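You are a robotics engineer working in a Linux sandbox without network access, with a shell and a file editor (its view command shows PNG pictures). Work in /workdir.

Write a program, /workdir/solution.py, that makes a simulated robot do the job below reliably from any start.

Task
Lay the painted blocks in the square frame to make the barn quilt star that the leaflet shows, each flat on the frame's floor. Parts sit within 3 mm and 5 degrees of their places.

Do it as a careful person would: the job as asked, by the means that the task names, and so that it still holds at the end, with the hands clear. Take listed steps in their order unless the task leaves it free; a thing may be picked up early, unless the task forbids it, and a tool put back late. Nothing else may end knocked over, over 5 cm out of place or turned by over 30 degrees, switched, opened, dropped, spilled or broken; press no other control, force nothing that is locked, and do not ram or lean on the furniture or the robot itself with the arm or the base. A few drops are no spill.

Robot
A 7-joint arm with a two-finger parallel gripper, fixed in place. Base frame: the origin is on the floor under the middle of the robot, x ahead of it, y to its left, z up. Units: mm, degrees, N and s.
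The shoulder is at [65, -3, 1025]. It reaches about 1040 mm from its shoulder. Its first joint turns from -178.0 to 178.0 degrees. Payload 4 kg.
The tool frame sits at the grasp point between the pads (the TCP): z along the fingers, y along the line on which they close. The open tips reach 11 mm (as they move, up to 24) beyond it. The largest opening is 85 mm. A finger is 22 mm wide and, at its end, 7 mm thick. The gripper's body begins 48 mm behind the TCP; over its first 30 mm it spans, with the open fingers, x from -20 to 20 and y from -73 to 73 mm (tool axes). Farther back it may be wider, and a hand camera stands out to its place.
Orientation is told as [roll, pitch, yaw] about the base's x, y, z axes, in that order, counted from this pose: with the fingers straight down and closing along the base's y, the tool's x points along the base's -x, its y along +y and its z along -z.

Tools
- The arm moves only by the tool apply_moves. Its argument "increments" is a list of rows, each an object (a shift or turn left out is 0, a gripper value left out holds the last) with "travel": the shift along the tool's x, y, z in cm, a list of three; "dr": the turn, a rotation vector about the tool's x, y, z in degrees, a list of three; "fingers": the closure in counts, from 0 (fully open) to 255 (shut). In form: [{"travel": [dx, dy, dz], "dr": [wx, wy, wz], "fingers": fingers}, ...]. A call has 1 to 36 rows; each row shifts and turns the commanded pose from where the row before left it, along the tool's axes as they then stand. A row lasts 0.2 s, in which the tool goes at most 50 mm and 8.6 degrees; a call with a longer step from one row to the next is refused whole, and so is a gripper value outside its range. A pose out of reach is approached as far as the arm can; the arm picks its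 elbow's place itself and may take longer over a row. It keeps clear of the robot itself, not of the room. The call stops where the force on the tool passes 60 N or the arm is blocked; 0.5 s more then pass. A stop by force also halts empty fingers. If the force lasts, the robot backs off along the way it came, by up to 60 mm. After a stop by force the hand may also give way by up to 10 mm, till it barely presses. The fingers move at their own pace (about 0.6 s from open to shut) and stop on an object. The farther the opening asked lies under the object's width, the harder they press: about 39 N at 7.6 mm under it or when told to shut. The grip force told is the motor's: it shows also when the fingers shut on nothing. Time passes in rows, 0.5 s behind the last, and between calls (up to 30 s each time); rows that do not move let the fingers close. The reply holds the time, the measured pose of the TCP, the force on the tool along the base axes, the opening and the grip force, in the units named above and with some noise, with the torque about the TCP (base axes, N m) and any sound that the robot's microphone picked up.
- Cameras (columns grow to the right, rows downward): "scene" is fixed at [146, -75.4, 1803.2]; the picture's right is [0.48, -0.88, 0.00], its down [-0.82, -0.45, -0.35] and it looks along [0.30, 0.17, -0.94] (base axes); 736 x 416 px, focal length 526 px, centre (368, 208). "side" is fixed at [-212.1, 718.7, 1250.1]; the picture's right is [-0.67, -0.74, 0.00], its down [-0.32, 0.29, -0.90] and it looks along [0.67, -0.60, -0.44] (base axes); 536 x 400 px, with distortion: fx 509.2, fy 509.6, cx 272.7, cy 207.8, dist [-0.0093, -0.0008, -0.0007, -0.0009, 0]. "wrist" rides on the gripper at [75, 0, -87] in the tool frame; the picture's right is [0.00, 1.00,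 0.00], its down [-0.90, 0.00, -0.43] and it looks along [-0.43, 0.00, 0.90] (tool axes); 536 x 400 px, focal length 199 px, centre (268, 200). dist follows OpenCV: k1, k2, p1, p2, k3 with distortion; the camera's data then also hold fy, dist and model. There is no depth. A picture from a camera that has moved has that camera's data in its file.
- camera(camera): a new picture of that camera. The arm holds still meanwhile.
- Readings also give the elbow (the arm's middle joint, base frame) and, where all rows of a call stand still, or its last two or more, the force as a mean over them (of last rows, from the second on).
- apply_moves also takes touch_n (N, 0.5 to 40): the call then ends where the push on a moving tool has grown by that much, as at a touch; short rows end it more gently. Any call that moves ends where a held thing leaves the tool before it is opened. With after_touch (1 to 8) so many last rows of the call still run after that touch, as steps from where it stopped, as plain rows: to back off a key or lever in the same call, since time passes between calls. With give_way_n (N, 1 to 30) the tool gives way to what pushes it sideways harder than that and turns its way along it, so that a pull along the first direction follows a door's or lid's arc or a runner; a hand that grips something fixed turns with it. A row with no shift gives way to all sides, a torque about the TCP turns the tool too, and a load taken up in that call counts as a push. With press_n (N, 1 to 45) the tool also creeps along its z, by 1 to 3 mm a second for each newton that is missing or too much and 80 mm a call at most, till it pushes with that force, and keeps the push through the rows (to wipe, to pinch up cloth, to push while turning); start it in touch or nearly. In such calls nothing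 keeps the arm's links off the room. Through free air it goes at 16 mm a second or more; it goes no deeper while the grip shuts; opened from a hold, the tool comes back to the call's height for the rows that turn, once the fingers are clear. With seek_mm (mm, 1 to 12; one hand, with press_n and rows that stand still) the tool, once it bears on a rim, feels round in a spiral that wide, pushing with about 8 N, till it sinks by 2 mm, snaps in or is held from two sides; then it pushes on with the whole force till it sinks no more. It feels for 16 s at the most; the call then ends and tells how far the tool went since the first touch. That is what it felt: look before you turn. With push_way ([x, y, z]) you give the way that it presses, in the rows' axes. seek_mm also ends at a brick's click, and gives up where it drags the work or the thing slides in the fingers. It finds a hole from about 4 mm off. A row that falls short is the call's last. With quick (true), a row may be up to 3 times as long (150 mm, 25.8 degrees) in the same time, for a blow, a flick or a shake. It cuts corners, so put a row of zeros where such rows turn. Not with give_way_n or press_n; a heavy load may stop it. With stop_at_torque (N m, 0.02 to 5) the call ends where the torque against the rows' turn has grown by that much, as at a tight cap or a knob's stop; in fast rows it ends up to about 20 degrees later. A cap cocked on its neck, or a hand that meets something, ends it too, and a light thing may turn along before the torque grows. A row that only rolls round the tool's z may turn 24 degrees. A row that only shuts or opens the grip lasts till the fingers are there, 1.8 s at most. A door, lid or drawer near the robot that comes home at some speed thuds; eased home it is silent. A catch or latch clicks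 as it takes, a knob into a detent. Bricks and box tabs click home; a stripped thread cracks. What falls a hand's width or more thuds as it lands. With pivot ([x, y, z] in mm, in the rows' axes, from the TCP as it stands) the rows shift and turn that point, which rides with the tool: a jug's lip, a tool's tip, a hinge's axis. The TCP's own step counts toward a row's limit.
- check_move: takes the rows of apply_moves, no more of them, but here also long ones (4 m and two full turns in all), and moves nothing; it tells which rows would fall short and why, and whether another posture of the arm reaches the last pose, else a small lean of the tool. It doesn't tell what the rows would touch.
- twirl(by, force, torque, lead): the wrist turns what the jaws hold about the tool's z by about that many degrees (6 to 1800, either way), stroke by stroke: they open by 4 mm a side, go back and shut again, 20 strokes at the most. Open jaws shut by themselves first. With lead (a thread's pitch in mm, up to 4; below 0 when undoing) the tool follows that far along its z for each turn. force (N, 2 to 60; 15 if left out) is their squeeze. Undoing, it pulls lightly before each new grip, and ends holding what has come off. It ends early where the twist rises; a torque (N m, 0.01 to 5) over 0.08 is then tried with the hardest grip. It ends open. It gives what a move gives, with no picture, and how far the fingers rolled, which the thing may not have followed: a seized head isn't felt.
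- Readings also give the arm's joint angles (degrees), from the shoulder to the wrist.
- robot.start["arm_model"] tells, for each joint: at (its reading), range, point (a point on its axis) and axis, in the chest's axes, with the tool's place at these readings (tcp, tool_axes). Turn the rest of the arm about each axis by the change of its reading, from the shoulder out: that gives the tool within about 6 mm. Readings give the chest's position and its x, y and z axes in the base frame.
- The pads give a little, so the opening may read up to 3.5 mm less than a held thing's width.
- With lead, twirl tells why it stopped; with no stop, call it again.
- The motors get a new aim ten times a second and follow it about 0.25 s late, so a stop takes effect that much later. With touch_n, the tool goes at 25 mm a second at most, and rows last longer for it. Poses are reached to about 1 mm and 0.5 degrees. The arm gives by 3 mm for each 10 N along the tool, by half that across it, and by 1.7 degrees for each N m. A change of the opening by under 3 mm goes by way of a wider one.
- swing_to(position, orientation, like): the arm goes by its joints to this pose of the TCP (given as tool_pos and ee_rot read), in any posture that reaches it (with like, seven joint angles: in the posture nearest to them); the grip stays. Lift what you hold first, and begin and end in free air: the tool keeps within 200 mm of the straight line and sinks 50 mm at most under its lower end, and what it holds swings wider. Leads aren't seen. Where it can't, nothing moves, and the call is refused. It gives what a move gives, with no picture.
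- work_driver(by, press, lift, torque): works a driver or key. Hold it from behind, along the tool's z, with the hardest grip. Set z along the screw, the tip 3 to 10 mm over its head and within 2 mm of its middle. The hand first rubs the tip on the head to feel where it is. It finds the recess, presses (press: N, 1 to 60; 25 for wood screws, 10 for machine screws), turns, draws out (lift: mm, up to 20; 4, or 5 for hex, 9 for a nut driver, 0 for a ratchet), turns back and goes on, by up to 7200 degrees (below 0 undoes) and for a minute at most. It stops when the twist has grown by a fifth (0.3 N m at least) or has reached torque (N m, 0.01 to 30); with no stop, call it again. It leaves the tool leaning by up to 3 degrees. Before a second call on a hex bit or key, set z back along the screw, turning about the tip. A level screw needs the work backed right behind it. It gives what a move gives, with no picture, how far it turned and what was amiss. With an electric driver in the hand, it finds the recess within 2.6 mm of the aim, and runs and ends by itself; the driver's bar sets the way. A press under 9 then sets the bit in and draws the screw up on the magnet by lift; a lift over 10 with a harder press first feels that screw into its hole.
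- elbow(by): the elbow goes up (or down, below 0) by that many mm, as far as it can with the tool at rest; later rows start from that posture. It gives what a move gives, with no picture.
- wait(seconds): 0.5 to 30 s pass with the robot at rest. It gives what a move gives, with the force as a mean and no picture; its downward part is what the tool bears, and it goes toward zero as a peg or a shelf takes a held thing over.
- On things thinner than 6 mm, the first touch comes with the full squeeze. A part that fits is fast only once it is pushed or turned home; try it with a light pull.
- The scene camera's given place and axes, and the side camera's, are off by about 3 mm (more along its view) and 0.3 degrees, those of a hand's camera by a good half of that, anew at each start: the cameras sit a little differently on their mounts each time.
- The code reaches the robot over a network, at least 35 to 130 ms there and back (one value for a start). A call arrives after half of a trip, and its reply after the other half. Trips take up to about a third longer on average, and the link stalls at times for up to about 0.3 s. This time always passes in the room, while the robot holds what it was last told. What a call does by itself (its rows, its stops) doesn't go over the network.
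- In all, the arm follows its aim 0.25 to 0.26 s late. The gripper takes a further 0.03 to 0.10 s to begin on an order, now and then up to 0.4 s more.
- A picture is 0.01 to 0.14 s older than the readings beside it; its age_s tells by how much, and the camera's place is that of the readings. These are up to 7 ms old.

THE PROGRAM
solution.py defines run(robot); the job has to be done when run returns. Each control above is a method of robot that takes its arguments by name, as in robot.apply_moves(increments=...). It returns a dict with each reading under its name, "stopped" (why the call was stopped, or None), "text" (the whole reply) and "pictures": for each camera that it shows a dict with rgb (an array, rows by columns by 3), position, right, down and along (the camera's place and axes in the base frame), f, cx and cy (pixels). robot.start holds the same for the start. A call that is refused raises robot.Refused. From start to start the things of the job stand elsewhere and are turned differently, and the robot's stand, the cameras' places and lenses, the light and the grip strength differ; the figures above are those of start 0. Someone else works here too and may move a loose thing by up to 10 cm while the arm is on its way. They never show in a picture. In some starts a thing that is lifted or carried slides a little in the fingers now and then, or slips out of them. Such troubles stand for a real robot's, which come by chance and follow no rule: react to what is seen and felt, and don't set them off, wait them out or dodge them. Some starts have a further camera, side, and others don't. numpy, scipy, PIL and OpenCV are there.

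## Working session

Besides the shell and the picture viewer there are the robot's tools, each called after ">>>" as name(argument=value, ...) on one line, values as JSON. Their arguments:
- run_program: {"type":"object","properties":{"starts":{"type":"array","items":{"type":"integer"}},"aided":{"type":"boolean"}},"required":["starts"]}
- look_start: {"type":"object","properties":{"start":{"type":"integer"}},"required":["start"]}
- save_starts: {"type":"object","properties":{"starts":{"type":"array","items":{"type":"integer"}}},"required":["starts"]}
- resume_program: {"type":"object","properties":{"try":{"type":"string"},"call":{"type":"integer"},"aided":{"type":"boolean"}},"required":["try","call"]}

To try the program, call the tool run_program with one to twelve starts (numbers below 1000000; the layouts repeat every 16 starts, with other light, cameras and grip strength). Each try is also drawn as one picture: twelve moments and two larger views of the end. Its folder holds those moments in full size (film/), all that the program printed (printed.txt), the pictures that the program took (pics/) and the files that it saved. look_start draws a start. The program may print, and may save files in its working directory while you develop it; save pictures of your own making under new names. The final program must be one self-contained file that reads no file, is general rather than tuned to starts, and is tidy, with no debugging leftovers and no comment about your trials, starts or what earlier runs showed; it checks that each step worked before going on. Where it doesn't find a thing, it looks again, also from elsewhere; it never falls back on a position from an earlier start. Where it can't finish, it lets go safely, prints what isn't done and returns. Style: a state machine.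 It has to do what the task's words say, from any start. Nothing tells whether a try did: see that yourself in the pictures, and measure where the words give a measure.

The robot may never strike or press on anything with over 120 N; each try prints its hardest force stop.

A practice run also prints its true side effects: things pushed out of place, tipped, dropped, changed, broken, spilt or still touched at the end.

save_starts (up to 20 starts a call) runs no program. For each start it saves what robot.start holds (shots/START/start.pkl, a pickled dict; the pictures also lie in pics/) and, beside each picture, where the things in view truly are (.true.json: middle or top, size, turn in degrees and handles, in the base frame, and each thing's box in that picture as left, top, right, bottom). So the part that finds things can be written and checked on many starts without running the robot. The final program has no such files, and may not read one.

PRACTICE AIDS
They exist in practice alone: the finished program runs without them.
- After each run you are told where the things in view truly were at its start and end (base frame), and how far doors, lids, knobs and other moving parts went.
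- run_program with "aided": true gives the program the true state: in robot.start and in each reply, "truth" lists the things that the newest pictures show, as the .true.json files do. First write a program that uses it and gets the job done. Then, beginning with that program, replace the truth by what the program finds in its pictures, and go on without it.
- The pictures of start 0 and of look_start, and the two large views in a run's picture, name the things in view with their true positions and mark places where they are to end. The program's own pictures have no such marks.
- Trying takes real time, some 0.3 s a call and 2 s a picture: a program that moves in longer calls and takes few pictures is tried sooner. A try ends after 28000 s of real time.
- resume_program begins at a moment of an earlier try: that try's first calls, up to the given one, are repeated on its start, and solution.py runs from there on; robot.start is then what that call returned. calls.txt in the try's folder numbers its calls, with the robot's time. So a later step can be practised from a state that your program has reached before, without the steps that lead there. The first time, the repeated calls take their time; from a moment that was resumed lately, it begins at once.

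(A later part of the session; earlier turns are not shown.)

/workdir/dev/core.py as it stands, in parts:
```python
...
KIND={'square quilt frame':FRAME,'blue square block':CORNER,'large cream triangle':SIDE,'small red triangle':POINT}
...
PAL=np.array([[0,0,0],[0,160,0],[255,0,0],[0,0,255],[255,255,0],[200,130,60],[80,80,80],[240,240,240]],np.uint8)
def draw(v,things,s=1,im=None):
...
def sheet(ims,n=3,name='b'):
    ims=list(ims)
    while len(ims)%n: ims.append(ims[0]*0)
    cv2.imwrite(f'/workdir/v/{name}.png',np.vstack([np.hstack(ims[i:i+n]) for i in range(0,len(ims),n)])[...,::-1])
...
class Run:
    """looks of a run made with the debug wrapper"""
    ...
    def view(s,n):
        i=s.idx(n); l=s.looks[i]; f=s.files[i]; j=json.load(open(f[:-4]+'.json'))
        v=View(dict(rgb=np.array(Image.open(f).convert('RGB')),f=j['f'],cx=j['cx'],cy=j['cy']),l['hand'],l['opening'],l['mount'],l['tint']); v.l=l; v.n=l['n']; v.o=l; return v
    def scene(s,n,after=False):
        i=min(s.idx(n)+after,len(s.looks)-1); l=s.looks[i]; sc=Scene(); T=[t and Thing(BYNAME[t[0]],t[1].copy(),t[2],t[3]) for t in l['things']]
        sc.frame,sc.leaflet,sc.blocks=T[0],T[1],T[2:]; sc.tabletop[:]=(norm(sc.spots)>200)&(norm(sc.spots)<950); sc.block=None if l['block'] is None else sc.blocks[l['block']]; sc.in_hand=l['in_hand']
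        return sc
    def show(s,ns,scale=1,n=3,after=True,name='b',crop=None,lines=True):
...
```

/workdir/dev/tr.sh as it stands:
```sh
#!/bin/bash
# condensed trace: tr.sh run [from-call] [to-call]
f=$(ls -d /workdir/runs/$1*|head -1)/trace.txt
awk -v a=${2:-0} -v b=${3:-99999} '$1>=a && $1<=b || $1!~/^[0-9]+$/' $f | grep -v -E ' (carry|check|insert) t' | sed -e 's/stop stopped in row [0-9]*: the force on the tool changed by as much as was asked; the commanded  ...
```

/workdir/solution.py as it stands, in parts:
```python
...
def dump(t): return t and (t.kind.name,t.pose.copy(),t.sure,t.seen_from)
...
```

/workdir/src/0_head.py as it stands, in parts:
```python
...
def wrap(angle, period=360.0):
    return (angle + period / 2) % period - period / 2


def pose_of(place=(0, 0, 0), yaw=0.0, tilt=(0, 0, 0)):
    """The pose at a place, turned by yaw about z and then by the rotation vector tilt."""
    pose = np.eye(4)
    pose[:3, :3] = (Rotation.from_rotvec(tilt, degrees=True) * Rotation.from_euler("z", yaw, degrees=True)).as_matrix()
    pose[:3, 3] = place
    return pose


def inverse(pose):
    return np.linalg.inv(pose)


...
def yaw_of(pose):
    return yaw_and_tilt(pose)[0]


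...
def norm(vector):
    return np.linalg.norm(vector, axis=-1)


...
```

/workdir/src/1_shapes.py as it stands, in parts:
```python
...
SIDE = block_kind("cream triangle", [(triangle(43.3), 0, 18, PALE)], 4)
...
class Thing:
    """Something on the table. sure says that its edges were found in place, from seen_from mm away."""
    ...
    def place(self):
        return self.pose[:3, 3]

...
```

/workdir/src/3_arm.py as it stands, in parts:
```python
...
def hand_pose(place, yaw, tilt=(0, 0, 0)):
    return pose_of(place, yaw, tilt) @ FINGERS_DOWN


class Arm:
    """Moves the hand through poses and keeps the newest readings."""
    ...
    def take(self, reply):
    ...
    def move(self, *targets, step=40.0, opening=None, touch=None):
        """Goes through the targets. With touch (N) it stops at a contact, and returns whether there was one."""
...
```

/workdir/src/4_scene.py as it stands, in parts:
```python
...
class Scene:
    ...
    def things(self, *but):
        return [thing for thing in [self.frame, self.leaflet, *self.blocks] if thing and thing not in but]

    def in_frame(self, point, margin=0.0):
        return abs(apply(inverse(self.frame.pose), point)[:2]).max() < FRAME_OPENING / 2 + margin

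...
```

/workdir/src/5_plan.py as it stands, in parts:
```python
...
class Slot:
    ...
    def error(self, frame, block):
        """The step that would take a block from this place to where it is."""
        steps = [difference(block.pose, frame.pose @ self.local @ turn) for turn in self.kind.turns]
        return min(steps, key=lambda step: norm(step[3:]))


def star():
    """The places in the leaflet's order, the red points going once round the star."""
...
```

```bash
cd /workdir; dev/tr.sh 012_start0 205 234; dev/tr.sh 012_start0 420 | grep -v -E 'examine|look_around|approach.*crea'| tail -32; cd dev; python - <<'EOF'
from core import *
R=Run('012_start0'); print([n for n in R.ns if 200<n<240])
R.show([216,218,220,222,224,226],scale=1,n=3,crop=(60,0,476,300))
EOF
```

```text
214 touch [527.5, 32.3, 799.1] [-0.2, -0.4, -0.1]
214 release t268 crea [527.2 31.5 787.2 0.2 0.3]
218 PLACED 6 [-1.8 -0.7 0.0 0.0 0.0 0.2] True True
218 examine t272 crea [484.5 -70.9 740.0 -56.4 0.0]
224 approach t284 crea [484.8 -72.6 740.2 -56.4 1.2]
226 look_around t291 crea [484.8 -72.6 740.2 -56.4 1.2]
226 examine t291 crea [484.8 -72.6 740.2 -56.4 1.2]
232 approach t302 crea [484.9 -74.3 740.1 -57.0 0.8]
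234 look_around t309 crea [484.9 -74.3 740.1 -57.0 0.8]
234 examine t309 crea [484.9 -74.3 740.1 -57.0 0.8]
427 in hand [1.4 -0.8 -1.3 1.2 -2.0 0.3]
441 touch [594.8, 98.2, 799.2] [-0.6, 0.5, -0.7]
441 release t602 crea [595.7 100.1 788.5 90.2 0.2]
445 PLACED 7 [-0.2 -0.9 0.0 0.0 0.0 0.1] True True
445 approach t606 cent [367.9 -155.0 740.0 16.8 0.0]
447 grasp t611 slot 8 direct w44 lean 0 cost 0 open 56
478 touch [527.4, 100.2, 811.9] [0.2, 0.3, -0.2]
478 release t644 cent [528.1 100.1 788.6 90.1 0.1]
482 PLACED 8 [-0.8 -0.3 0.0 0.0 0.0 0.3] True True
482 approach t648 red [329.7 67.1 740.0 138.1 0.0]
484 grasp t652 slot 9 direct w30 lean 0 cost 0 open 42
490 in hand [-2.3 1.5 2.8 -2.6 0.7 0.0]
502 touch [495.5, 153.9, 827.9] [0.2, -0.1, 0.2]
510 touch [494.9, 153.5, 827.9] [-1.0, -0.3, 0.5]
521 touch [495.3, 154.3, 827.1] [0.0, -0.6, -0.9]
533 touch [494.9, 154.5, 813.0] [0.0, 0.1, -0.6]
533 release t702 red [494.9 156.5 788.1 135.4 0.3]
537 PLACED 9 [-0.0 -0.6 0.0 0.0 0.0 -1.4] True True
537 approach t705 cent [527.2 97.6 767.0 90.8 0.0]
539 grasp t708 slot 8 direct w44 lean 0 cost 0 open 56
562 touch [527.3, 99.2, 812.1] [0.3, -0.7, -0.2]
562 release t736 cent [528.7 100.5 800.7 -179.7 0.4]
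566 PLACED 8 [-1.1 -1.5 0.0 0.0 0.0 0.3] True True
566 approach t740 red [599.1 -111.2 740.0 -39.9 0.0]
568 grasp t744 slot 10 direct w58 lean 0 cost 3 open 70
578 in hand [-1.3 1.7 1.1 -0.7 -1.8 6.0]
588 touch [460.1, 121.0, 822.5] [-0.2, -0.2, -0.6]
605 touch [459.6, 121.2, 806.6] [-0.8, -0.5, 0.7]
605 release t785 red [471.0 134.0 802.6 -44.7 0.3]
609 PLACED 10 [-0.1 0.8 0.0 0.0 0.0 0.1] True True
609 end {'step': 159, "feeling for the frame's floor": 1, 'calibrating the camera': 1, 'searching the table': 1, 'going for a block': 24, 'carrying a 
[202, 205, 207, 218, 220, 222, 224, 226, 228, 230, 232, 234, 236, 238]
```

View /workdir/v/b.png

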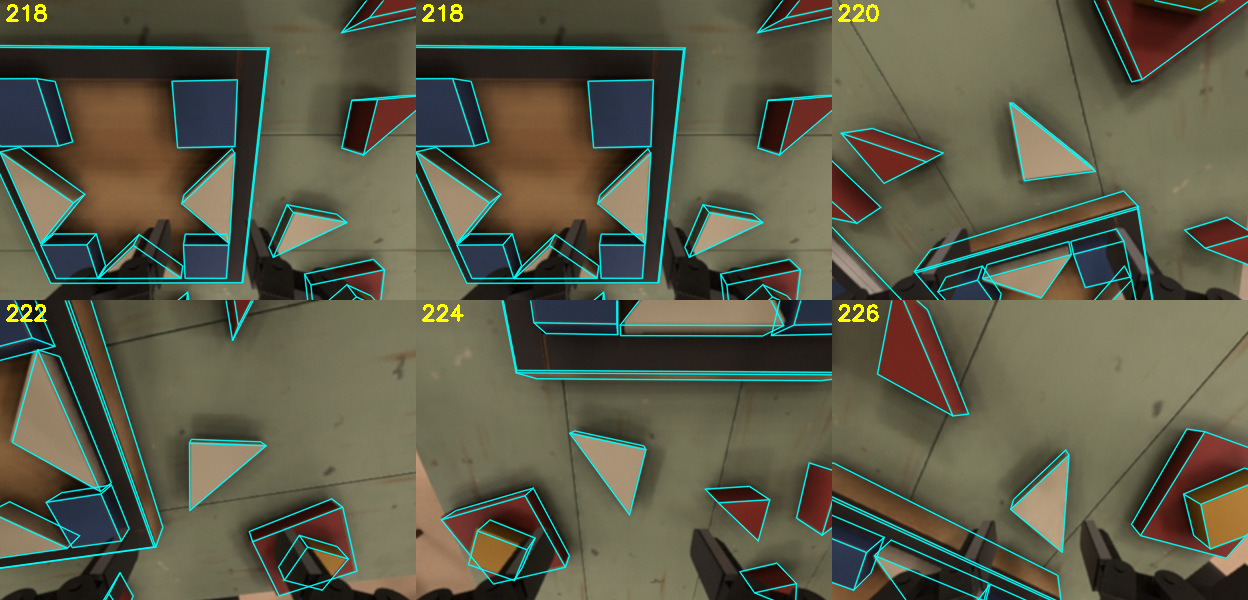

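```bash
cd /workdir/dev; cat > w4.py <<'EOF'
from core import *
for run in ('012_start0','012_start1','012_start3','012_start5','012_start8','012_start4'):
    R=Run(run); s=R.scene(R.ns[-1]); print(run,'leaflet',s.leaflet.place,yaw_of(s.leaflet.pose).round(),[(b.kind.name[:4],b.place[:2].round().tolist(),b.sure) for b in s.blocks if not s.in_frame(b.place) and b.kind is SIDE], sum(b.kind is SIDE and s.in_frame(b.place) for b in s.blocks))
ims=[]
for run,n in (('012_start0',226),('012_start3',129),('012_start1',586)):
    R=Run(run); v=R.view(n); s=R.scene(n,True); ims+=[draw(v,s.things())[:330],PAL[v.labels][:330]]
sheet(ims,2)
EOF
python w4.py; cd ..; dev/tr.sh 012_start5 640 | tail -22;  dev/tr.sh 012_start1 660 | tail -22
```

```text
012_start0 leaflet [723.37  78.11 740.  ] -1.0 [] 4
012_start1 leaflet [691.36 -41.76 739.9 ] -1.0 [('crea', [864.0, 145.0], np.True_)] 4
012_start3 leaflet [581.1  508.62 739.9 ] 45.0 [('crea', [-73.0, 544.0], np.False_), ('crea', [80.0, 383.0], False), ('crea', [431.0, 32.0], np.True_), ('crea', [289.0, 175.0], np.True_), ('crea', [381.0, 82.0], True), ('crea', [155.0, 308.0], True)] 4
012_start5 leaflet [742.79 103.66 740.  ] 1.0 [] 4
012_start8 leaflet [522.11 609.59 740.1 ] 49.0 [] 4
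012_start4 leaflet [688.    30.59 740.2 ] 0.0 [('crea', [550.0, 329.0], True)] 3
650 touch [475.0, 109.5, 822.1] [-0.2, 0.3, 0.0]
671 touch [476.6, 109.7, 807.1] [-0.1, -0.4, -0.1]
671 release t785 red [488.4 121.0 801.4 -42.6 0.2]
675 PLACED 12 [-0.7 1.0 0.0 0.0 0.0 -0.1] True True
675 approach t789 red [662.2 351.7 740.0 151.2 0.0]
677 grasp t793 slot 13 direct w30 lean 0 cost 0 open 42
688 lost cent [373.8 -96.7 740.0]
702 touch [492.0, 55.1, 828.4] [-1.3, 0.4, 0.8]
718 touch [492.0, 55.8, 828.1] [-0.2, 0.0, 1.1]
729 touch [493.0, 55.0, 828.2] [0.3, -0.1, 0.2]
750 touch [490.4, 53.9, 812.7] [0.0, -1.1, 0.1]
750 release t871 red [488.9 54.3 800.9 -132.6 0.3]
754 PLACED 13 [-1.7 -0.8 0.0 0.0 0.0 0.4] True True
754 end {'step': 126, "feeling for the frame's floor": 1, 'calibrating the camera': 1, 'searching the table': 1, 'going for a block': 17, 'carrying a 
670 release t829 red [567.1 62.1 799.8 -143.8 0.1]
674 PLACED 16 [1.3 2.1 0.0 0.0 0.0 0.0] True True
674 approach t833 red [567.5 64.8 766.9 -143.8 0.0]
676 grasp t837 slot 4 ASIDE w42 lean 48 cost 36 open 54
679 lost crea [538.2 78.9 766.9]
686 examine t851 red [567.9 64.6 766.9 -143.1 0.0]
692 approach t863 red [569.0 64.2 767.8 -143.5 2.2]
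694 grasp t873 slot 4 ASIDE w42 lean 40 cost 32 open 54
704 examine t885 red [569.1 64.5 767.8 -143.5 2.2]
710 end {'step': 147, "feeling for the frame's floor": 1, 'calibrating the camera': 1, 'searching the table': 1, 'going for a block': 21, 'carrying a 
```

View /workdir/v/b.png

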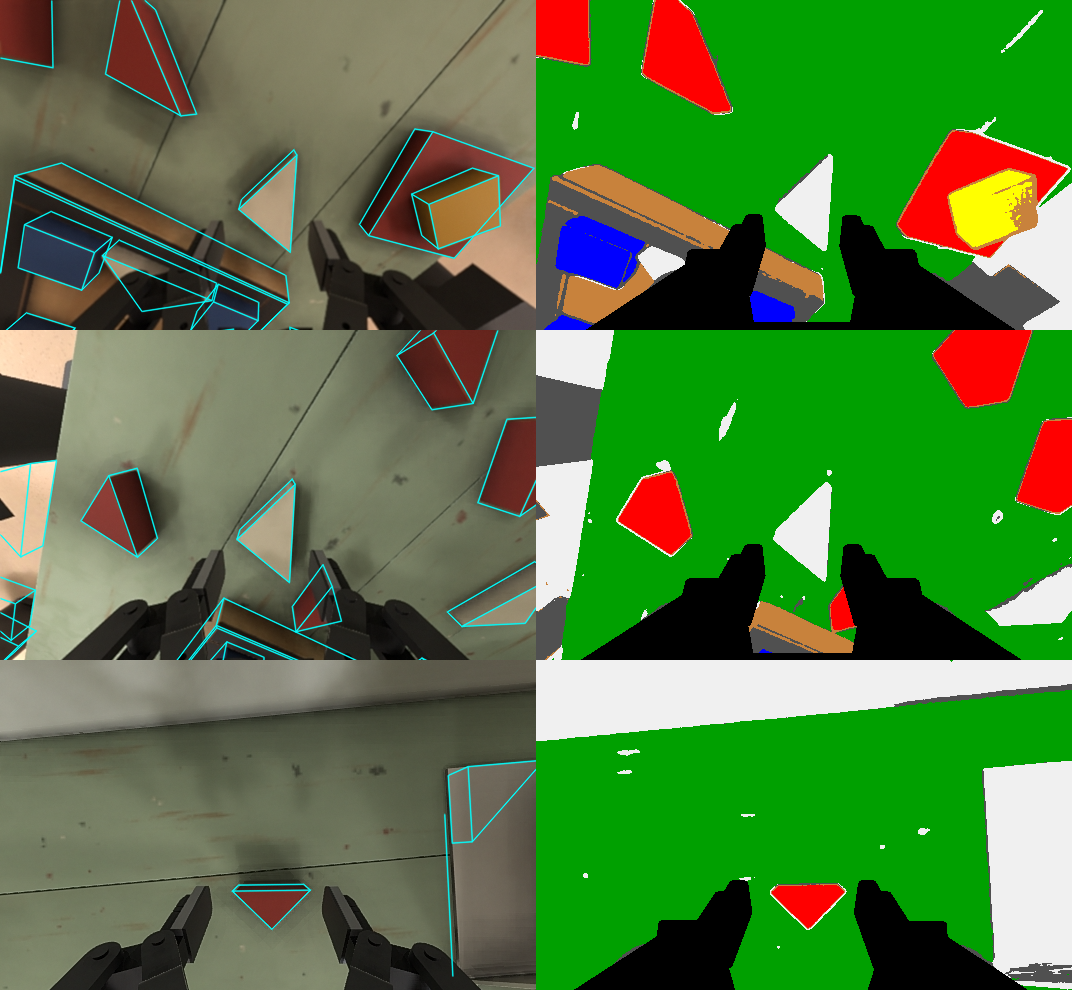

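```bash
cd /workdir/dev; cat > w5.py <<'EOF'
from core import *
# when do laid blocks move (by own estimate, relative to the frame)?
SL=star()
for run in sys.argv[1:]:
    R=Run(run); print(run); prev={}
    for l in R.looks:
        if l['n']<30: continue
        T=l['truth']; fr=[t for t in T if 'frame' in t['name']]
        if not fr: continue
        f=np.array(fr[0]['centre']); s=R.scene(l['n'],True); out=[]
        for i,sl in enumerate(SL):
            for b in s.blocks:
                if b.kind is sl.kind and (b is not s.block or s.in_hand is None):
                    e=sl.error(s.frame,b)
                    if norm(e[:3])<7:
                        e=np.append(s.frame.pose[:2,:2].T@e[:2],e[5])
                        if i not in prev or norm((e-prev[i])*[1,1,.5])>1.0: out.append('%s%d%s'%(sl.kind.name[:2],i,np.round(e,1).tolist())); prev[i]=e
        if out: print('  ',l['n'],' '.join(out).replace(', ',','))
EOF
python w5.py 012_start0 012_start5 | cut -c1-170
```

```text
012_start0
   38 bl0[0.3,-0.1,-0.2]
   62 bl1[-0.1,0.5,-0.3]
   74 bl0[-0.1,1.0,-0.4]
   101 bl2[-0.2,-0.3,0.1]
   127 bl3[-0.5,-1.2,0.0]
   141 bl3[-1.6,-1.2,0.2]
   149 cr4[-0.1,0.2,0.0]
   165 cr4[0.9,2.0,0.2]
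   178 bl2[0.4,-0.6,1.7] cr5[0.2,-0.1,-0.1]
   193 cr5[2.0,0.9,0.1]
   207 cr6[0.0,0.4,0.1]
   218 cr4[0.3,1.2,0.0] cr6[-0.7,1.8,0.2]
   315 cr5[1.1,0.3,-0.1]
   328 cr7[3.6,-3.3,-35.7]
   330 cr7[5.4,-3.2,-34.7]
   355 bl2[-0.4,0.0,1.6]
   391 bl3[-0.5,-1.1,0.3]
   405 cr7[-0.9,-0.2,-0.0]
   416 cr7[-2.4,0.1,-0.3]
   432 cr7[0.4,0.2,-0.3]
   445 cr7[-0.9,0.2,0.1]
   462 ce8[0.1,0.2,-0.1]
   484 cr5[-0.1,0.4,0.0]
   490 cr5[-1.0,1.0,-0.1]
   493 cr6[-0.1,0.5,0.3] ce8[-0.7,0.8,0.3]
   495 cr7[0.1,0.6,-0.0]
   504 cr5[0.1,0.6,0.2]
   512 ce8[-2.1,1.0,0.5]
   525 re9[0.1,1.1,-0.3]
   537 re9[-0.6,0.0,-1.4]
   539 bl2[0.5,-0.6,1.2] cr6[-1.0,1.0,0.1]
   550 ce8[-0.7,0.1,-0.1]
   566 ce8[-1.5,1.1,0.3]
   578 cr4[1.1,-1.3,-0.3] cr7[-1.2,0.8,0.1]
   592 re10[0.4,0.4,0.1]
012_start5
   43 bl0[0.8,0.4,0.1]
   69 bl1[0.6,0.2,0.2]
   94 bl2[0.1,-0.4,-0.3]
   118 bl3[-0.0,0.6,-0.1]
   145 bl2[1.1,-0.9,-0.3]
   147 cr4[0.0,0.8,-0.1]
   186 cr5[0.6,-0.2,-0.1]
   218 cr6[0.4,0.6,0.2]
   248 cr7[0.2,1.6,0.1]
   287 ce8[-0.5,0.8,-0.1]
   304 bl2[-0.5,-1.0,-0.2]
   320 re9[0.9,0.4,0.1]
   355 cr4[0.4,-0.8,-0.3]
   367 cr5[-1.1,0.5,0.2]
   455 re10[-0.4,-0.2,-0.1]
   463 ce8[-1.6,-2.0,-0.3]
   465 re10[-0.3,0.2,2.1]
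   469 bl2[0.6,-0.1,-0.3]
   476 ce8[0.6,-0.8,0.1]
   497 ce8[-0.7,-2.1,0.0]
   513 cr7[0.4,-0.5,0.2] re9[1.7,0.8,-0.5]
   531 re11[1.1,-1.3,-0.1]
   557 re10[1.0,-0.1,1.6] re11[2.3,-2.4,-1.1]
   574 ce8[-0.3,-0.9,0.3]
   591 re11[2.6,-1.1,0.2]
   596 bl2[-0.0,-1.0,0.1]
   604 re11[0.5,-0.2,0.0]
   654 re12[-0.8,0.6,-0.2]
   675 cr6[-0.9,-0.6,0.1]
   688 cr5[-2.1,0.8,0.1]
   731 ce8[0.9,-1.4,0.4]
   733 re13[-1.3,-1.3,-0.3]
```

```bash
cd /workdir/dev; cat > w5.py <<'EOF'
from core import *
# when do laid blocks truly move?
SL=star()
def errs(T,fr):
    out={}
    for k,t in enumerate(T):
        if t['name'] in KIND and 'frame' not in t['name']:
            b=Thing(KIND[t['name']],pose_of(np.array(t['centre'])-[0,0,KIND[t['name']].height/2],t['yaw']))
            for i,sl in enumerate(SL):
                if sl.kind is b.kind:
                    e=sl.error(fr,b)
                    if norm(e[:2])<7 and abs(e[2])<1.5 and abs(e[5])<20: out[i]=(np.array([*t['centre'][:2],t['yaw']]),e[[0,1,5]])
    return out
for run in sys.argv[1:]:
    R=Run(run); print(run); prev={}; fr=R.scene(R.ns[-1]).frame
    for l in R.looks:
        if l['n']<30: continue
        out=[]
        for i,(p,e) in errs(l['truth'],fr).items():
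            if i not in prev or norm(wrap(p-prev[i])*[1,1,.7])>1.3: out.append('%s%d%s'%(SL[i].kind.name[:2],i,np.round(e,1).tolist())); prev[i]=p
        if out: print('  ',l['n'],' '.join(out).replace(', ',','))
EOF
python w5.py 012_start0 012_start5 | cut -c1-170; cd ..; dev/tr.sh 012_start5 287 480
```

```text
012_start0
   46 bl0[-0.6,-0.5,-0.2]
   74 bl1[-1.0,-0.5,-0.2]
   111 bl2[-0.0,0.1,0.8]
   134 bl3[0.4,-1.9,-0.2]
   165 cr4[-0.1,0.0,-0.2]
   193 cr5[-0.6,-0.0,-0.2]
   218 cr6[-0.5,-0.5,-0.2]
   416 cr7[-1.1,-1.4,-0.2]
   537 re9[0.4,-0.6,-1.2] cr4[0.9,1.0,-0.2]
   609 cr6[2.5,-1.5,-0.2] re10[-0.8,0.4,-0.2] cr7[0.9,0.6,-0.2] cr5[-1.6,-1.0,-0.2]
012_start5
   54 bl0[1.1,0.0,-0.2]
   81 bl1[1.0,0.2,-0.2]
   105 bl2[0.7,-0.9,-0.2]
   130 bl3[-0.2,0.9,-0.2]
   159 cr4[0.2,0.5,-0.2]
   204 cr5[0.5,0.4,-0.2]
   231 cr6[0.6,0.7,-0.2]
   268 cr7[0.3,0.8,-0.2]
   341 re9[1.8,0.4,-0.2] cr4[1.2,-0.5,-0.2]
   463 cr7[0.3,-1.2,-0.2] re10[-0.4,0.4,2.8]
   557 re11[2.6,-2.0,-1.2] cr5[2.5,0.4,-0.2] re10[0.6,-0.6,0.8]
   599 re11[2.6,-0.0,-0.2]
   625 bl1[-0.0,-0.8,-0.2] re11[0.6,-0.0,-0.2]
   652 cr6[-0.4,-1.3,-0.2]
   675 bl1[1.0,0.2,-0.2]
   754 cr6[-0.4,2.7,-0.2] re13[-1.0,-0.2,-0.2]
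298 touch [544.9, 89.7, 813.0] [-1.0, -0.4, 1.1]
298 release t371 cent [546.2 90.7 789.2 92.3 0.1]
302 PLACED 8 [-0.6 0.8 0.0 0.0 0.0 -0.0] True True
302 approach t375 red [379.6 55.3 740.0 -122.8 0.0]
304 grasp t381 slot 9 direct w30 lean 0 cost 0 open 42
316 touch [601.8, 125.2, 829.0] [0.0, -0.4, -0.5]
337 touch [602.4, 125.6, 813.7] [-0.1, 0.6, 0.2]
337 release t419 red [602.1 124.8 788.1 46.9 0.3]
341 PLACED 9 [1.3 0.3 0.0 0.0 0.0 0.0] True True
341 approach t423 red [525.9 269.3 740.0 104.2 0.0]
343 grasp t426 slot 10 direct w58 lean 0 cost 3 open 70
353 in hand [0.2 -1.5 -0.8 4.9 -1.7 3.0]
365 touch [564.6, 156.5, 821.3] [1.1, -0.3, -0.3]
381 touch [564.5, 156.8, 822.9] [-0.6, -0.9, 0.5]
397 touch [565.6, 157.0, 823.9] [-0.7, 1.2, 1.0]
413 touch [564.6, 156.5, 822.9] [-0.4, -0.4, 0.2]
427 touch [564.8, 156.9, 822.9] [-0.6, 0.3, 0.3]
438 touch [564.3, 155.7, 822.8] [0.6, -1.0, 0.1]
451 touch [566.7, 157.1, 824.6] [-0.4, 0.2, -0.2]
459 touch [564.1, 155.7, 809.1] [0.0, 0.2, 0.4]
459 release t549 red [576.4 148.5 798.8 -132.8 0.3]
463 PLACED 10 [-0.4 -0.0 0.0 0.0 0.0 1.7] True True
463 approach t553 cent [544.9 87.6 767.0 91.9 0.0]
465 grasp t557 slot 8 direct w44 lean 0 cost 0 open 56
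476 in hand [1.5 -0.3 -1.9 -0.1 0.9 -0.2]
```

```bash
cd /workdir/dev; python - <<'EOF'
from core import *
for run,a,b in (('012_start0',586,609),('012_start5',745,754)):
    R=Run(run)
    for o in R.log:
        if a<=o['n']<=b:
            if o['call']=='camera':
                print(o['n'],'cam',[(t['name'][6:9],t['centre'][:2],t['yaw']) for t in o['truth'] if 'cream' in t['name']])
            else: print(o['n'],o['tool_pos'],o['ee_rot'],o['opening'],o['contact_force'],(o['stopped'] or '')[:18])
R=Run('012_start0'); R.show([580,592,609],scale=1.3,n=3,crop=(100,0,436,330),lines=False)
EOF
```

```text
586 [460.0, 120.5, 826.9] [-0.8, 2.1, -128.8] 58.1 [0.0, -0.2, 0.4] 
587 [459.3, 121.5, 827.9] [-0.3, 1.9, -128.8] 58.1 [0.0, 0.6, 0.3] 
588 [460.1, 121.0, 822.5] [-0.3, 1.9, -128.8] 58.1 [-0.2, -0.2, -0.6] stopped in row 4: 
589 [459.3, 121.2, 843.4] [-0.3, 1.9, -128.8] 58.1 [0.1, 0.9, 0.4] 
590 cam [('cre', [528.0, 31.0], 0.0), ('cre', [595.0, 100.0], 90.0), ('cre', [529.0, 169.0], 180.0), ('cre', [460.0, 100.0], -90.0)]
591 [459.1, 121.2, 843.2] [-0.3, 1.9, -128.8] 58.1 [-0.4, 0.2, -0.5] 
592 cam [('cre', [528.0, 31.0], 0.0), ('cre', [595.0, 100.0], 90.0), ('cre', [529.0, 169.0], 180.0), ('cre', [460.0, 100.0], -90.0)]
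593 [458.9, 120.9, 839.6] [-1.0, 1.6, -128.8] 58.1 [0.1, 0.2, -0.1] 
594 [459.8, 121.3, 839.7] [-0.3, 1.9, -128.8] 58.1 [0.4, 0.5, 0.0] 
595 [459.7, 121.1, 840.0] [-0.5, 1.4, -128.8] 58.1 [-0.2, 0.1, -1.7] 
596 [458.2, 121.3, 828.2] [-0.5, 1.5, -128.8] 58.1 [1.0, 0.7, 0.3] 
597 [459.4, 120.8, 827.8] [-0.5, 1.4, -128.8] 58.1 [0.4, 0.6, 0.0] 
598 [459.6, 119.8, 816.6] [-0.5, 1.4, -128.8] 58.1 [-0.1, -0.4, -0.1] 
599 [459.1, 120.6, 816.5] [-0.3, 1.9, -128.8] 58.1 [0.2, -0.4, -0.8] 
600 [460.0, 121.1, 816.6] [-0.8, 2.1, -128.8] 58.1 [0.6, 0.4, -1.0] 
601 [460.0, 121.0, 816.4] [-0.5, 1.4, -128.8] 58.1 [0.2, -0.9, -0.8] 
602 [459.1, 120.7, 817.5] [-0.3, 1.9, -128.8] 58.1 [-0.8, -0.2, 0.1] 
603 [458.1, 121.9, 809.5] [-0.4, 1.9, -128.8] 58.1 [-0.3, 0.1, -0.5] 
604 [459.7, 121.2, 810.6] [-0.3, 1.9, -128.8] 58.1 [-0.4, -1.1, 0.9] 
605 [459.6, 121.2, 806.6] [-0.4, 1.9, -128.8] 58.1 [-0.8, -0.5, 0.7] stopped in row 5: 
606 [460.0, 121.5, 806.4] [-0.5, 1.8, -128.7] 62.8 [-0.2, -0.1, 0.0] 
607 [460.1, 120.4, 822.6] [-0.5, 1.8, -128.7] 62.8 [0.2, -0.6, 0.2] 
608 [458.8, 120.9, 856.7] [-0.5, 1.9, -128.8] 62.8 [-0.2, -0.4, -0.2] 
609 cam [('cre', [531.0, 31.0], 0.0), ('cre', [597.0, 101.0], 90.0), ('cre', [529.0, 169.0], 180.0), ('cre', [459.0, 99.0], -90.0)]
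745 [491.4, 54.5, 821.7] [-0.2, -0.7, -133.1] 30.4 [0.2, -0.3, -0.3] 
746 [490.7, 55.6, 822.8] [-0.5, -0.3, -132.6] 30.4 [-0.1, -0.2, -0.7] 
747 [489.9, 56.1, 816.5] [-0.5, -0.3, -132.6] 30.4 [-0.5, 0.0, 0.8] 
748 [491.0, 56.0, 815.2] [-0.5, -0.3, -132.6] 30.4 [0.2, 0.0, 0.1] 
749 [490.9, 54.6, 815.5] [-0.2, -0.7, -133.1] 30.4 [0.0, 0.5, 0.1] 
750 [490.4, 53.9, 812.7] [-0.2, -0.7, -133.1] 30.4 [0.0, -1.1, 0.1] stopped in row 5: 
751 [489.6, 54.1, 812.9] [-0.2, -0.7, -133.1] 35.3 [0.0, 1.0, -0.4] 
752 [491.9, 54.3, 826.8] [-0.2, -0.7, -133.1] 35.3 [-0.6, -0.6, 0.3] 
753 [491.8, 52.5, 862.2] [-0.2, -0.6, -133.1] 35.3 [-1.1, 0.2, -0.6] 
754 cam [('cre', [549.0, 21.0], 2.0), ('cre', [546.0, 158.0], -178.0), ('cre', [478.0, 90.0], -88.0), ('cre', [615.0, 92.0], 92.0)]
```

View /workdir/v/b.png

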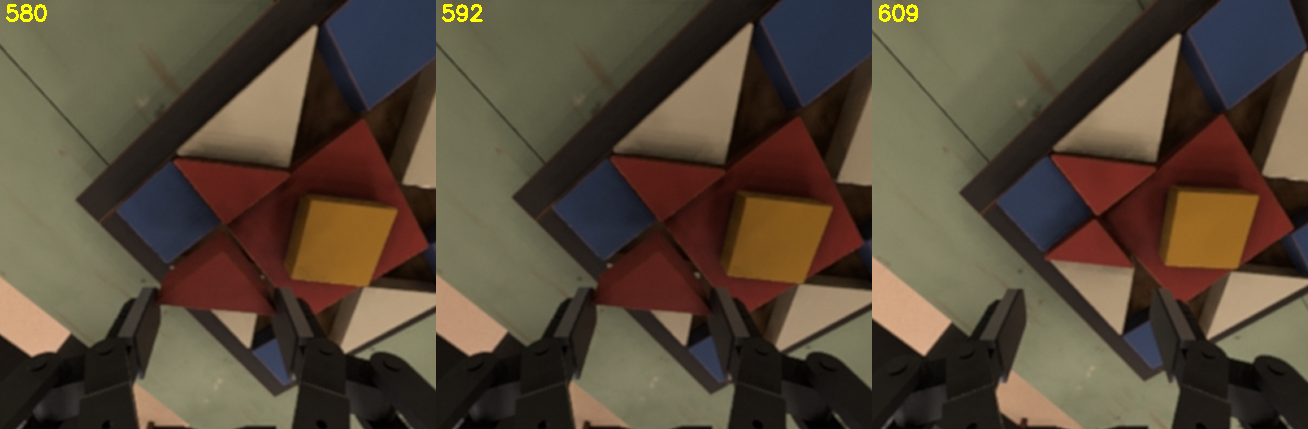

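```bash
cd /workdir/dev; python - <<'EOF'
from core import *
for run,a,b in (('012_start0',593,608),('012_start5',690,753)):
    R=Run(run)
    for o in R.log:
        if a<=o['n']<=b and o['call']!='camera': print(o['n'],*o['tool_pos'],'|',*o['ee_rot'],'|',*o['joint angles'],'T' if o['stopped'] else '')
EOF
sed -n 693,696p ../runs/012_start5/calls.txt | cut -c1-300
```

```text
593 458.9 120.9 839.6 | -1.0 1.6 -128.8 | 20.6 29.9 7.3 110.1 -8.5 39.8 43.4 
594 459.8 121.3 839.7 | -0.3 1.9 -128.8 | 21.1 29.7 7.6 110.6 -8.2 38.9 42.9 
595 459.7 121.1 840.0 | -0.5 1.4 -128.8 | 21.3 29.9 7.7 110.1 -8.0 39.7 42.7 
596 458.2 121.3 828.2 | -0.5 1.5 -128.8 | 21.0 31.1 7.3 111.0 -8.3 37.5 43.0 
597 459.4 120.8 827.8 | -0.5 1.4 -128.8 | 20.9 31.2 7.3 110.8 -8.3 37.6 43.1 
598 459.6 119.8 816.6 | -0.5 1.4 -128.8 | 20.5 32.5 6.9 111.4 -8.6 35.7 43.5 
599 459.1 120.6 816.5 | -0.3 1.9 -128.8 | 20.4 32.3 6.7 112.0 -8.7 34.9 43.6 
600 460.0 121.1 816.6 | -0.8 2.1 -128.8 | 19.8 32.4 6.3 111.6 -9.1 35.3 44.1 
601 460.0 121.0 816.4 | -0.5 1.4 -128.8 | 20.7 32.6 6.9 111.2 -8.5 35.9 43.2 
602 459.1 120.7 817.5 | -0.3 1.9 -128.8 | 20.4 32.2 6.7 111.8 -8.7 35.2 43.5 
603 458.1 121.9 809.5 | -0.4 1.9 -128.8 | 20.4 33.1 6.5 112.3 -8.9 33.8 43.5 
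604 459.7 121.2 810.6 | -0.3 1.9 -128.8 | 20.3 33.0 6.5 112.0 -8.8 34.1 43.6 
605 459.6 121.2 806.6 | -0.4 1.9 -128.8 | 20.2 33.5 6.3 112.2 -8.9 33.4 43.7 T
606 460.0 121.5 806.4 | -0.5 1.8 -128.7 | 20.1 33.7 6.2 112.0 -8.9 33.7 43.8 
607 460.1 120.4 822.6 | -0.5 1.8 -128.7 | 20.2 31.7 6.6 111.3 -8.4 36.3 43.4 
608 458.8 120.9 856.7 | -0.5 1.9 -128.8 | 20.8 27.8 7.1 109.6 -7.2 41.8 42.2 
691 491.1 55.0 845.4 | 0.0 0.0 -132.9 | -0.2 32.0 -10.5 105.1 8.0 43.5 32.6 
692 491.9 54.8 845.3 | 0.0 0.0 -132.9 | -0.3 32.1 -10.5 105.0 8.0 43.6 32.6 
693 491.9 54.4 845.5 | -0.4 -0.3 -132.4 | -0.5 32.4 -10.7 104.4 8.0 44.4 33.3 
694 490.4 54.6 845.5 | 0.0 0.0 -132.9 | -0.3 32.0 -10.5 105.3 8.0 43.5 32.6 
695 491.1 54.4 844.3 | 0.0 0.0 -132.9 | -0.3 32.2 -10.5 105.1 8.1 43.4 32.6 
696 491.1 54.9 845.8 | 0.1 -0.2 -132.6 | 0.0 32.1 -10.4 104.9 8.3 43.8 32.5 
697 490.9 54.0 833.1 | 0.1 -0.2 -132.6 | 0.1 33.4 -10.1 105.7 8.7 41.8 32.3 
698 490.9 53.9 832.2 | 0.1 -0.2 -132.6 | 0.1 33.5 -10.1 105.8 8.7 41.6 32.3 
699 491.1 54.9 833.4 | 0.1 -0.2 -132.6 | 0.3 33.4 -10.1 105.6 8.7 41.8 32.2 
700 492.0 53.7 832.0 | -0.2 0.2 -133.0 | -0.4 33.5 -10.3 105.7 8.2 41.4 32.6 
701 491.8 54.8 833.2 | 0.1 -0.2 -132.5 | 0.2 33.4 -10.1 105.5 8.7 41.8 32.3 
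702 492.0 55.1 828.4 | 0.1 -0.2 -132.5 | 0.3 34.0 -10.0 105.7 8.8 41.1 32.1 T
703 492.5 55.3 846.8 | 0.2 -0.2 -132.5 | 0.0 32.1 -10.5 104.7 8.3 44.0 32.5 
705 492.1 54.2 846.3 | -0.3 -0.5 -133.0 | -0.2 32.3 -10.5 104.2 8.1 44.7 32.5 
707 491.6 54.4 846.1 | -0.5 0.0 -133.1 | -0.7 32.3 -10.8 104.6 7.7 44.2 33.0 
708 491.9 54.6 845.0 | -0.2 -0.4 -132.5 | -0.2 32.4 -10.6 104.5 8.2 44.3 32.8 
709 490.9 54.8 845.2 | -0.2 -0.4 -133.0 | -0.1 32.3 -10.4 104.7 8.1 44.2 32.3 
710 490.9 54.8 846.3 | -0.2 -0.4 -133.0 | -0.1 32.2 -10.5 104.6 8.1 44.4 32.4 
711 490.8 55.8 845.3 | 0.2 -0.1 -132.5 | 0.1 32.0 -10.5 105.1 8.4 43.5 32.4 
712 491.8 54.4 845.2 | -0.5 0.0 -133.0 | -0.7 32.4 -10.8 104.6 7.7 44.1 33.0 
713 491.7 54.0 833.0 | -0.5 0.0 -133.0 | -0.5 33.6 -10.5 105.3 8.1 42.1 32.7 
714 491.9 54.2 833.0 | -0.2 -0.4 -133.0 | 0.1 33.6 -10.1 105.2 8.5 42.3 32.1 
715 490.7 54.4 833.6 | -0.2 -0.4 -132.5 | 0.0 33.4 -10.3 105.4 8.5 42.3 32.5 
716 491.6 54.3 833.3 | -0.2 -0.4 -133.1 | 0.1 33.5 -10.1 105.2 8.4 42.4 32.1 
717 491.2 54.4 833.1 | -0.1 0.0 -132.6 | -0.2 33.4 -10.4 105.6 8.4 41.9 32.6 
718 492.0 55.8 828.1 | -0.1 0.0 -132.7 | 0.1 34.0 -10.2 105.7 8.6 41.1 32.3 T
719 492.1 55.7 849.5 | -0.1 0.0 -132.6 | -0.4 31.8 -10.8 104.5 8.0 44.5 32.8 
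721 491.7 54.5 847.9 | -0.2 0.0 -132.7 | -0.5 31.9 -10.8 104.6 8.0 44.3 32.9 
723 492.1 54.8 846.0 | -0.3 -0.7 -133.1 | 0.1 32.5 -10.3 104.1 8.2 44.9 32.1 
724 492.5 54.1 833.2 | -0.3 -0.7 -133.2 | 0.2 33.8 -10.0 104.7 8.6 42.9 31.9 
725 492.7 55.2 833.1 | -0.2 -0.7 -133.1 | 0.4 33.8 -10.0 104.7 8.6 42.9 31.7 
726 491.5 54.2 833.2 | -0.5 -0.3 -132.6 | -0.4 33.7 -10.5 105.1 8.3 42.6 32.8 
727 491.8 55.3 833.1 | -0.5 -0.3 -133.1 | -0.2 33.7 -10.4 105.0 8.2 42.6 32.3 
728 492.8 55.1 832.6 | -0.5 -0.3 -133.1 | -0.2 33.8 -10.4 104.8 8.2 42.7 32.3 
729 493.0 55.0 828.2 | -0.5 -0.3 -133.1 | -0.1 34.3 -10.3 105.0 8.3 42.0 32.2 T
730 492.0 55.1 847.6 | -0.2 -0.7 -133.1 | 0.1 32.2 -10.4 104.1 8.2 45.0 32.0 
732 489.6 55.3 847.1 | -0.2 -0.7 -132.6 | 0.1 32.1 -10.6 104.6 8.4 44.7 32.3 
734 490.6 55.2 846.0 | -0.2 -0.7 -132.6 | 0.1 32.3 -10.5 104.5 8.4 44.6 32.3 
735 490.5 54.6 846.2 | -0.5 -0.3 -133.1 | -0.5 32.2 -10.7 104.6 7.9 44.4 32.6 
736 491.6 54.3 844.7 | -0.5 -0.3 -133.1 | -0.5 32.5 -10.7 104.5 7.9 44.3 32.6 
737 491.7 55.8 844.9 | -0.2 -0.7 -132.6 | 0.2 32.5 -10.5 104.3 8.4 44.6 32.3 
738 490.8 54.9 846.1 | -0.2 -0.7 -132.6 | 0.0 32.3 -10.5 104.4 8.4 44.6 32.4 
739 490.6 55.2 833.4 | -0.2 -0.7 -132.6 | 0.3 33.6 -10.2 105.1 8.8 42.7 32.0 
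740 490.8 56.0 833.4 | -0.5 -0.3 -133.1 | -0.1 33.6 -10.5 105.2 8.3 42.5 32.1 
741 490.9 54.7 832.7 | -0.5 -0.3 -132.6 | -0.4 33.7 -10.6 105.2 8.4 42.4 32.6 
742 490.4 54.5 823.0 | -0.4 -0.3 -132.6 | -0.2 34.6 -10.3 105.9 8.7 40.8 32.4 
743 491.4 54.4 821.7 | -0.5 -0.3 -132.6 | -0.2 34.9 -10.3 105.7 8.7 40.8 32.4 
744 491.5 54.5 821.7 | -0.6 -1.0 -133.1 | 0.4 35.1 -9.9 105.0 8.8 41.7 31.7 
745 491.4 54.5 821.7 | -0.2 -0.7 -133.1 | 0.5 34.9 -9.8 105.6 9.0 40.9 31.5 
746 490.7 55.6 822.8 | -0.5 -0.3 -132.6 | -0.1 34.7 -10.3 105.8 8.7 40.8 32.3 
747 489.9 56.1 816.5 | -0.5 -0.3 -132.6 | 0.1 35.3 -10.1 106.2 8.9 39.8 32.0 
748 491.0 56.0 815.2 | -0.5 -0.3 -132.6 | 0.2 35.6 -10.1 106.1 8.9 39.7 32.0 
749 490.9 54.6 815.5 | -0.2 -0.7 -133.1 | 0.7 35.5 -9.6 106.0 9.2 39.9 31.3 
750 490.4 53.9 812.7 | -0.2 -0.7 -133.1 | 0.6 35.8 -9.6 106.2 9.2 39.4 31.3 T
751 489.6 54.1 812.9 | -0.2 -0.7 -133.1 | 0.6 35.7 -9.6 106.4 9.2 39.3 31.3 
752 491.9 54.3 826.8 | -0.2 -0.7 -133.1 | 0.3 34.4 -10.0 105.3 8.8 41.8 31.7 
753 491.8 52.5 862.2 | -0.2 -0.6 -133.1 | -0.6 30.8 -10.8 103.3 7.9 47.2 32.7 
693 810.4 s apply_moves
694 811.4 s apply_moves
695 812.4 s apply_moves
696 813.4 s apply_moves
```

```bash
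cd /workdir; cat src/0_head.py src/1_shapes.py src/3_arm.py > solution.py; cat >> solution.py <<'EOF'
import pickle
def run(robot):
    arm=Arm(robot); L=[]
    arm.move(hand_pose([490,54,950],-133)); arm.move(hand_pose([490,54,900],-133))
    def go(tag,rows,**k):
        p=arm.pose.copy(); arm.take(robot.apply_moves(increments=rows,**k)); r=inverse(p)@arm.pose
        L.append((tag,rows,arm.pose.copy(),arm.joints.copy(),np.r_[r[:3,3],Rotation.from_matrix(r[:3,:3]).as_rotvec(degrees=True)]))
    for i in range(3): go('zero',[{}] if 0 else [{'travel':[0,0,0]}])
    for ax in range(3):
        for s in [.2]*8+[-.2]*8+[.5,-.5,1,-1,2,-2]:
            t=[0,0,0]; t[ax]=s/10; go('t%d %.1f'%(ax,s),[{'travel':t},{'travel':[0,0,0]}])
    for ax in (0,2):
        for s in [.1]*8+[-.1]*8+[.3,-.3,.7,-.7]:
            t=[0,0,0]; t[ax]=s; go('r%d %.1f'%(ax,s),[{'dr':t},{'travel':[0,0,0]}])
    for s in [2]*10+[-2]*10: go('z %.1f'%s,[{'travel':[0,0,s/10]},{'travel':[0,0,0]}])
    for s in (20,-20,20,-20): go('z10rows %.1f'%s,[{'travel':[0,0,s/100]}]*10)
    for s in (20,-20,20,-20): go('touch %.1f'%s,[{'travel':[0,0,s/100]}]*10,touch_n=3)
    pickle.dump(L,open('L.pkl','wb'))
EOF
```

```text
(no output)
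```

>>> run_program(starts=[5], aided=true)

```text
start 5: the program ran to its end; ended at 157 s after 139 calls; force stops 0; side effects: none; picture: runs/013_start5/film.png
truly, at the start (base frame, mm): square quilt frame middle [546.0, 90.0, 757.0], turned -88.0 degrees; blue square block middle [558.0, -191.0, 749.0], turned 165.0 degrees; large cream triangle middle [415.0, -272.0, 749.0], turned -118.0 degrees; small red triangle middle [660.0, -86.0, 755.0], turned 139.0 degrees; small red triangle middle [379.0, 56.0, 755.0], turned -122.0 degrees; blue square block middle [366.0, 536.0, 749.0], turned 63.0 degrees; large cream triangle middle [533.0, -101.0, 749.0], turned -90.0 degrees; small red triangle middle [618.0, -270.0, 755.0], turned -105.0 degrees; small red triangle middle [762.0, -206.0, 755.0], turned 150.0 degrees; blue square block middle [380.0, 377.0, 749.0], turned -138.0 degrees; large cream triangle middle [569.0, 388.0, 749.0], turned 2.0 degrees; small red triangle middle [527.0, 268.0, 755.0], turned 104.0 degrees; small red triangle middle [770.0, 487.0, 755.0], turned -138.0 degrees; blue square block middle [383.0, 275.0, 749.0], turned -94.0 degrees; large cream triangle middle [368.0, 144.0, 749.0], turned -176.0 degrees; small red triangle middle [662.0, 352.0, 755.0], turned 151.0 degrees
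truly, at the end (base frame, mm): square quilt frame middle [546.0, 90.0, 757.0], turned -88.0 degrees; blue square block middle [558.0, -191.0, 749.0], turned 165.0 degrees; large cream triangle middle [415.0, -272.0, 749.0], turned -118.0 degrees; small red triangle middle [660.0, -86.0, 755.0], turned 139.0 degrees; small red triangle middle [379.0, 56.0, 755.0], turned -122.0 degrees; blue square block middle [366.0, 536.0, 749.0], turned 63.0 degrees; large cream triangle middle [533.0, -101.0, 749.0], turned -90.0 degrees; small red triangle middle [618.0, -270.0, 755.0], turned -105.0 degrees; small red triangle middle [762.0, -206.0, 755.0], turned 150.0 degrees; blue square block middle [380.0, 377.0, 749.0], turned -138.0 degrees; large cream triangle middle [569.0, 388.0, 749.0], turned 2.0 degrees; small red triangle middle [527.0, 268.0, 755.0], turned 104.0 degrees; small red triangle middle [770.0, 487.0, 755.0], turned -138.0 degrees; blue square block middle [383.0, 275.0, 749.0], turned -94.0 degrees; large cream triangle middle [368.0, 144.0, 749.0], turned -176.0 degrees; small red triangle middle [662.0, 352.0, 755.0], turned 151.0 degrees
```

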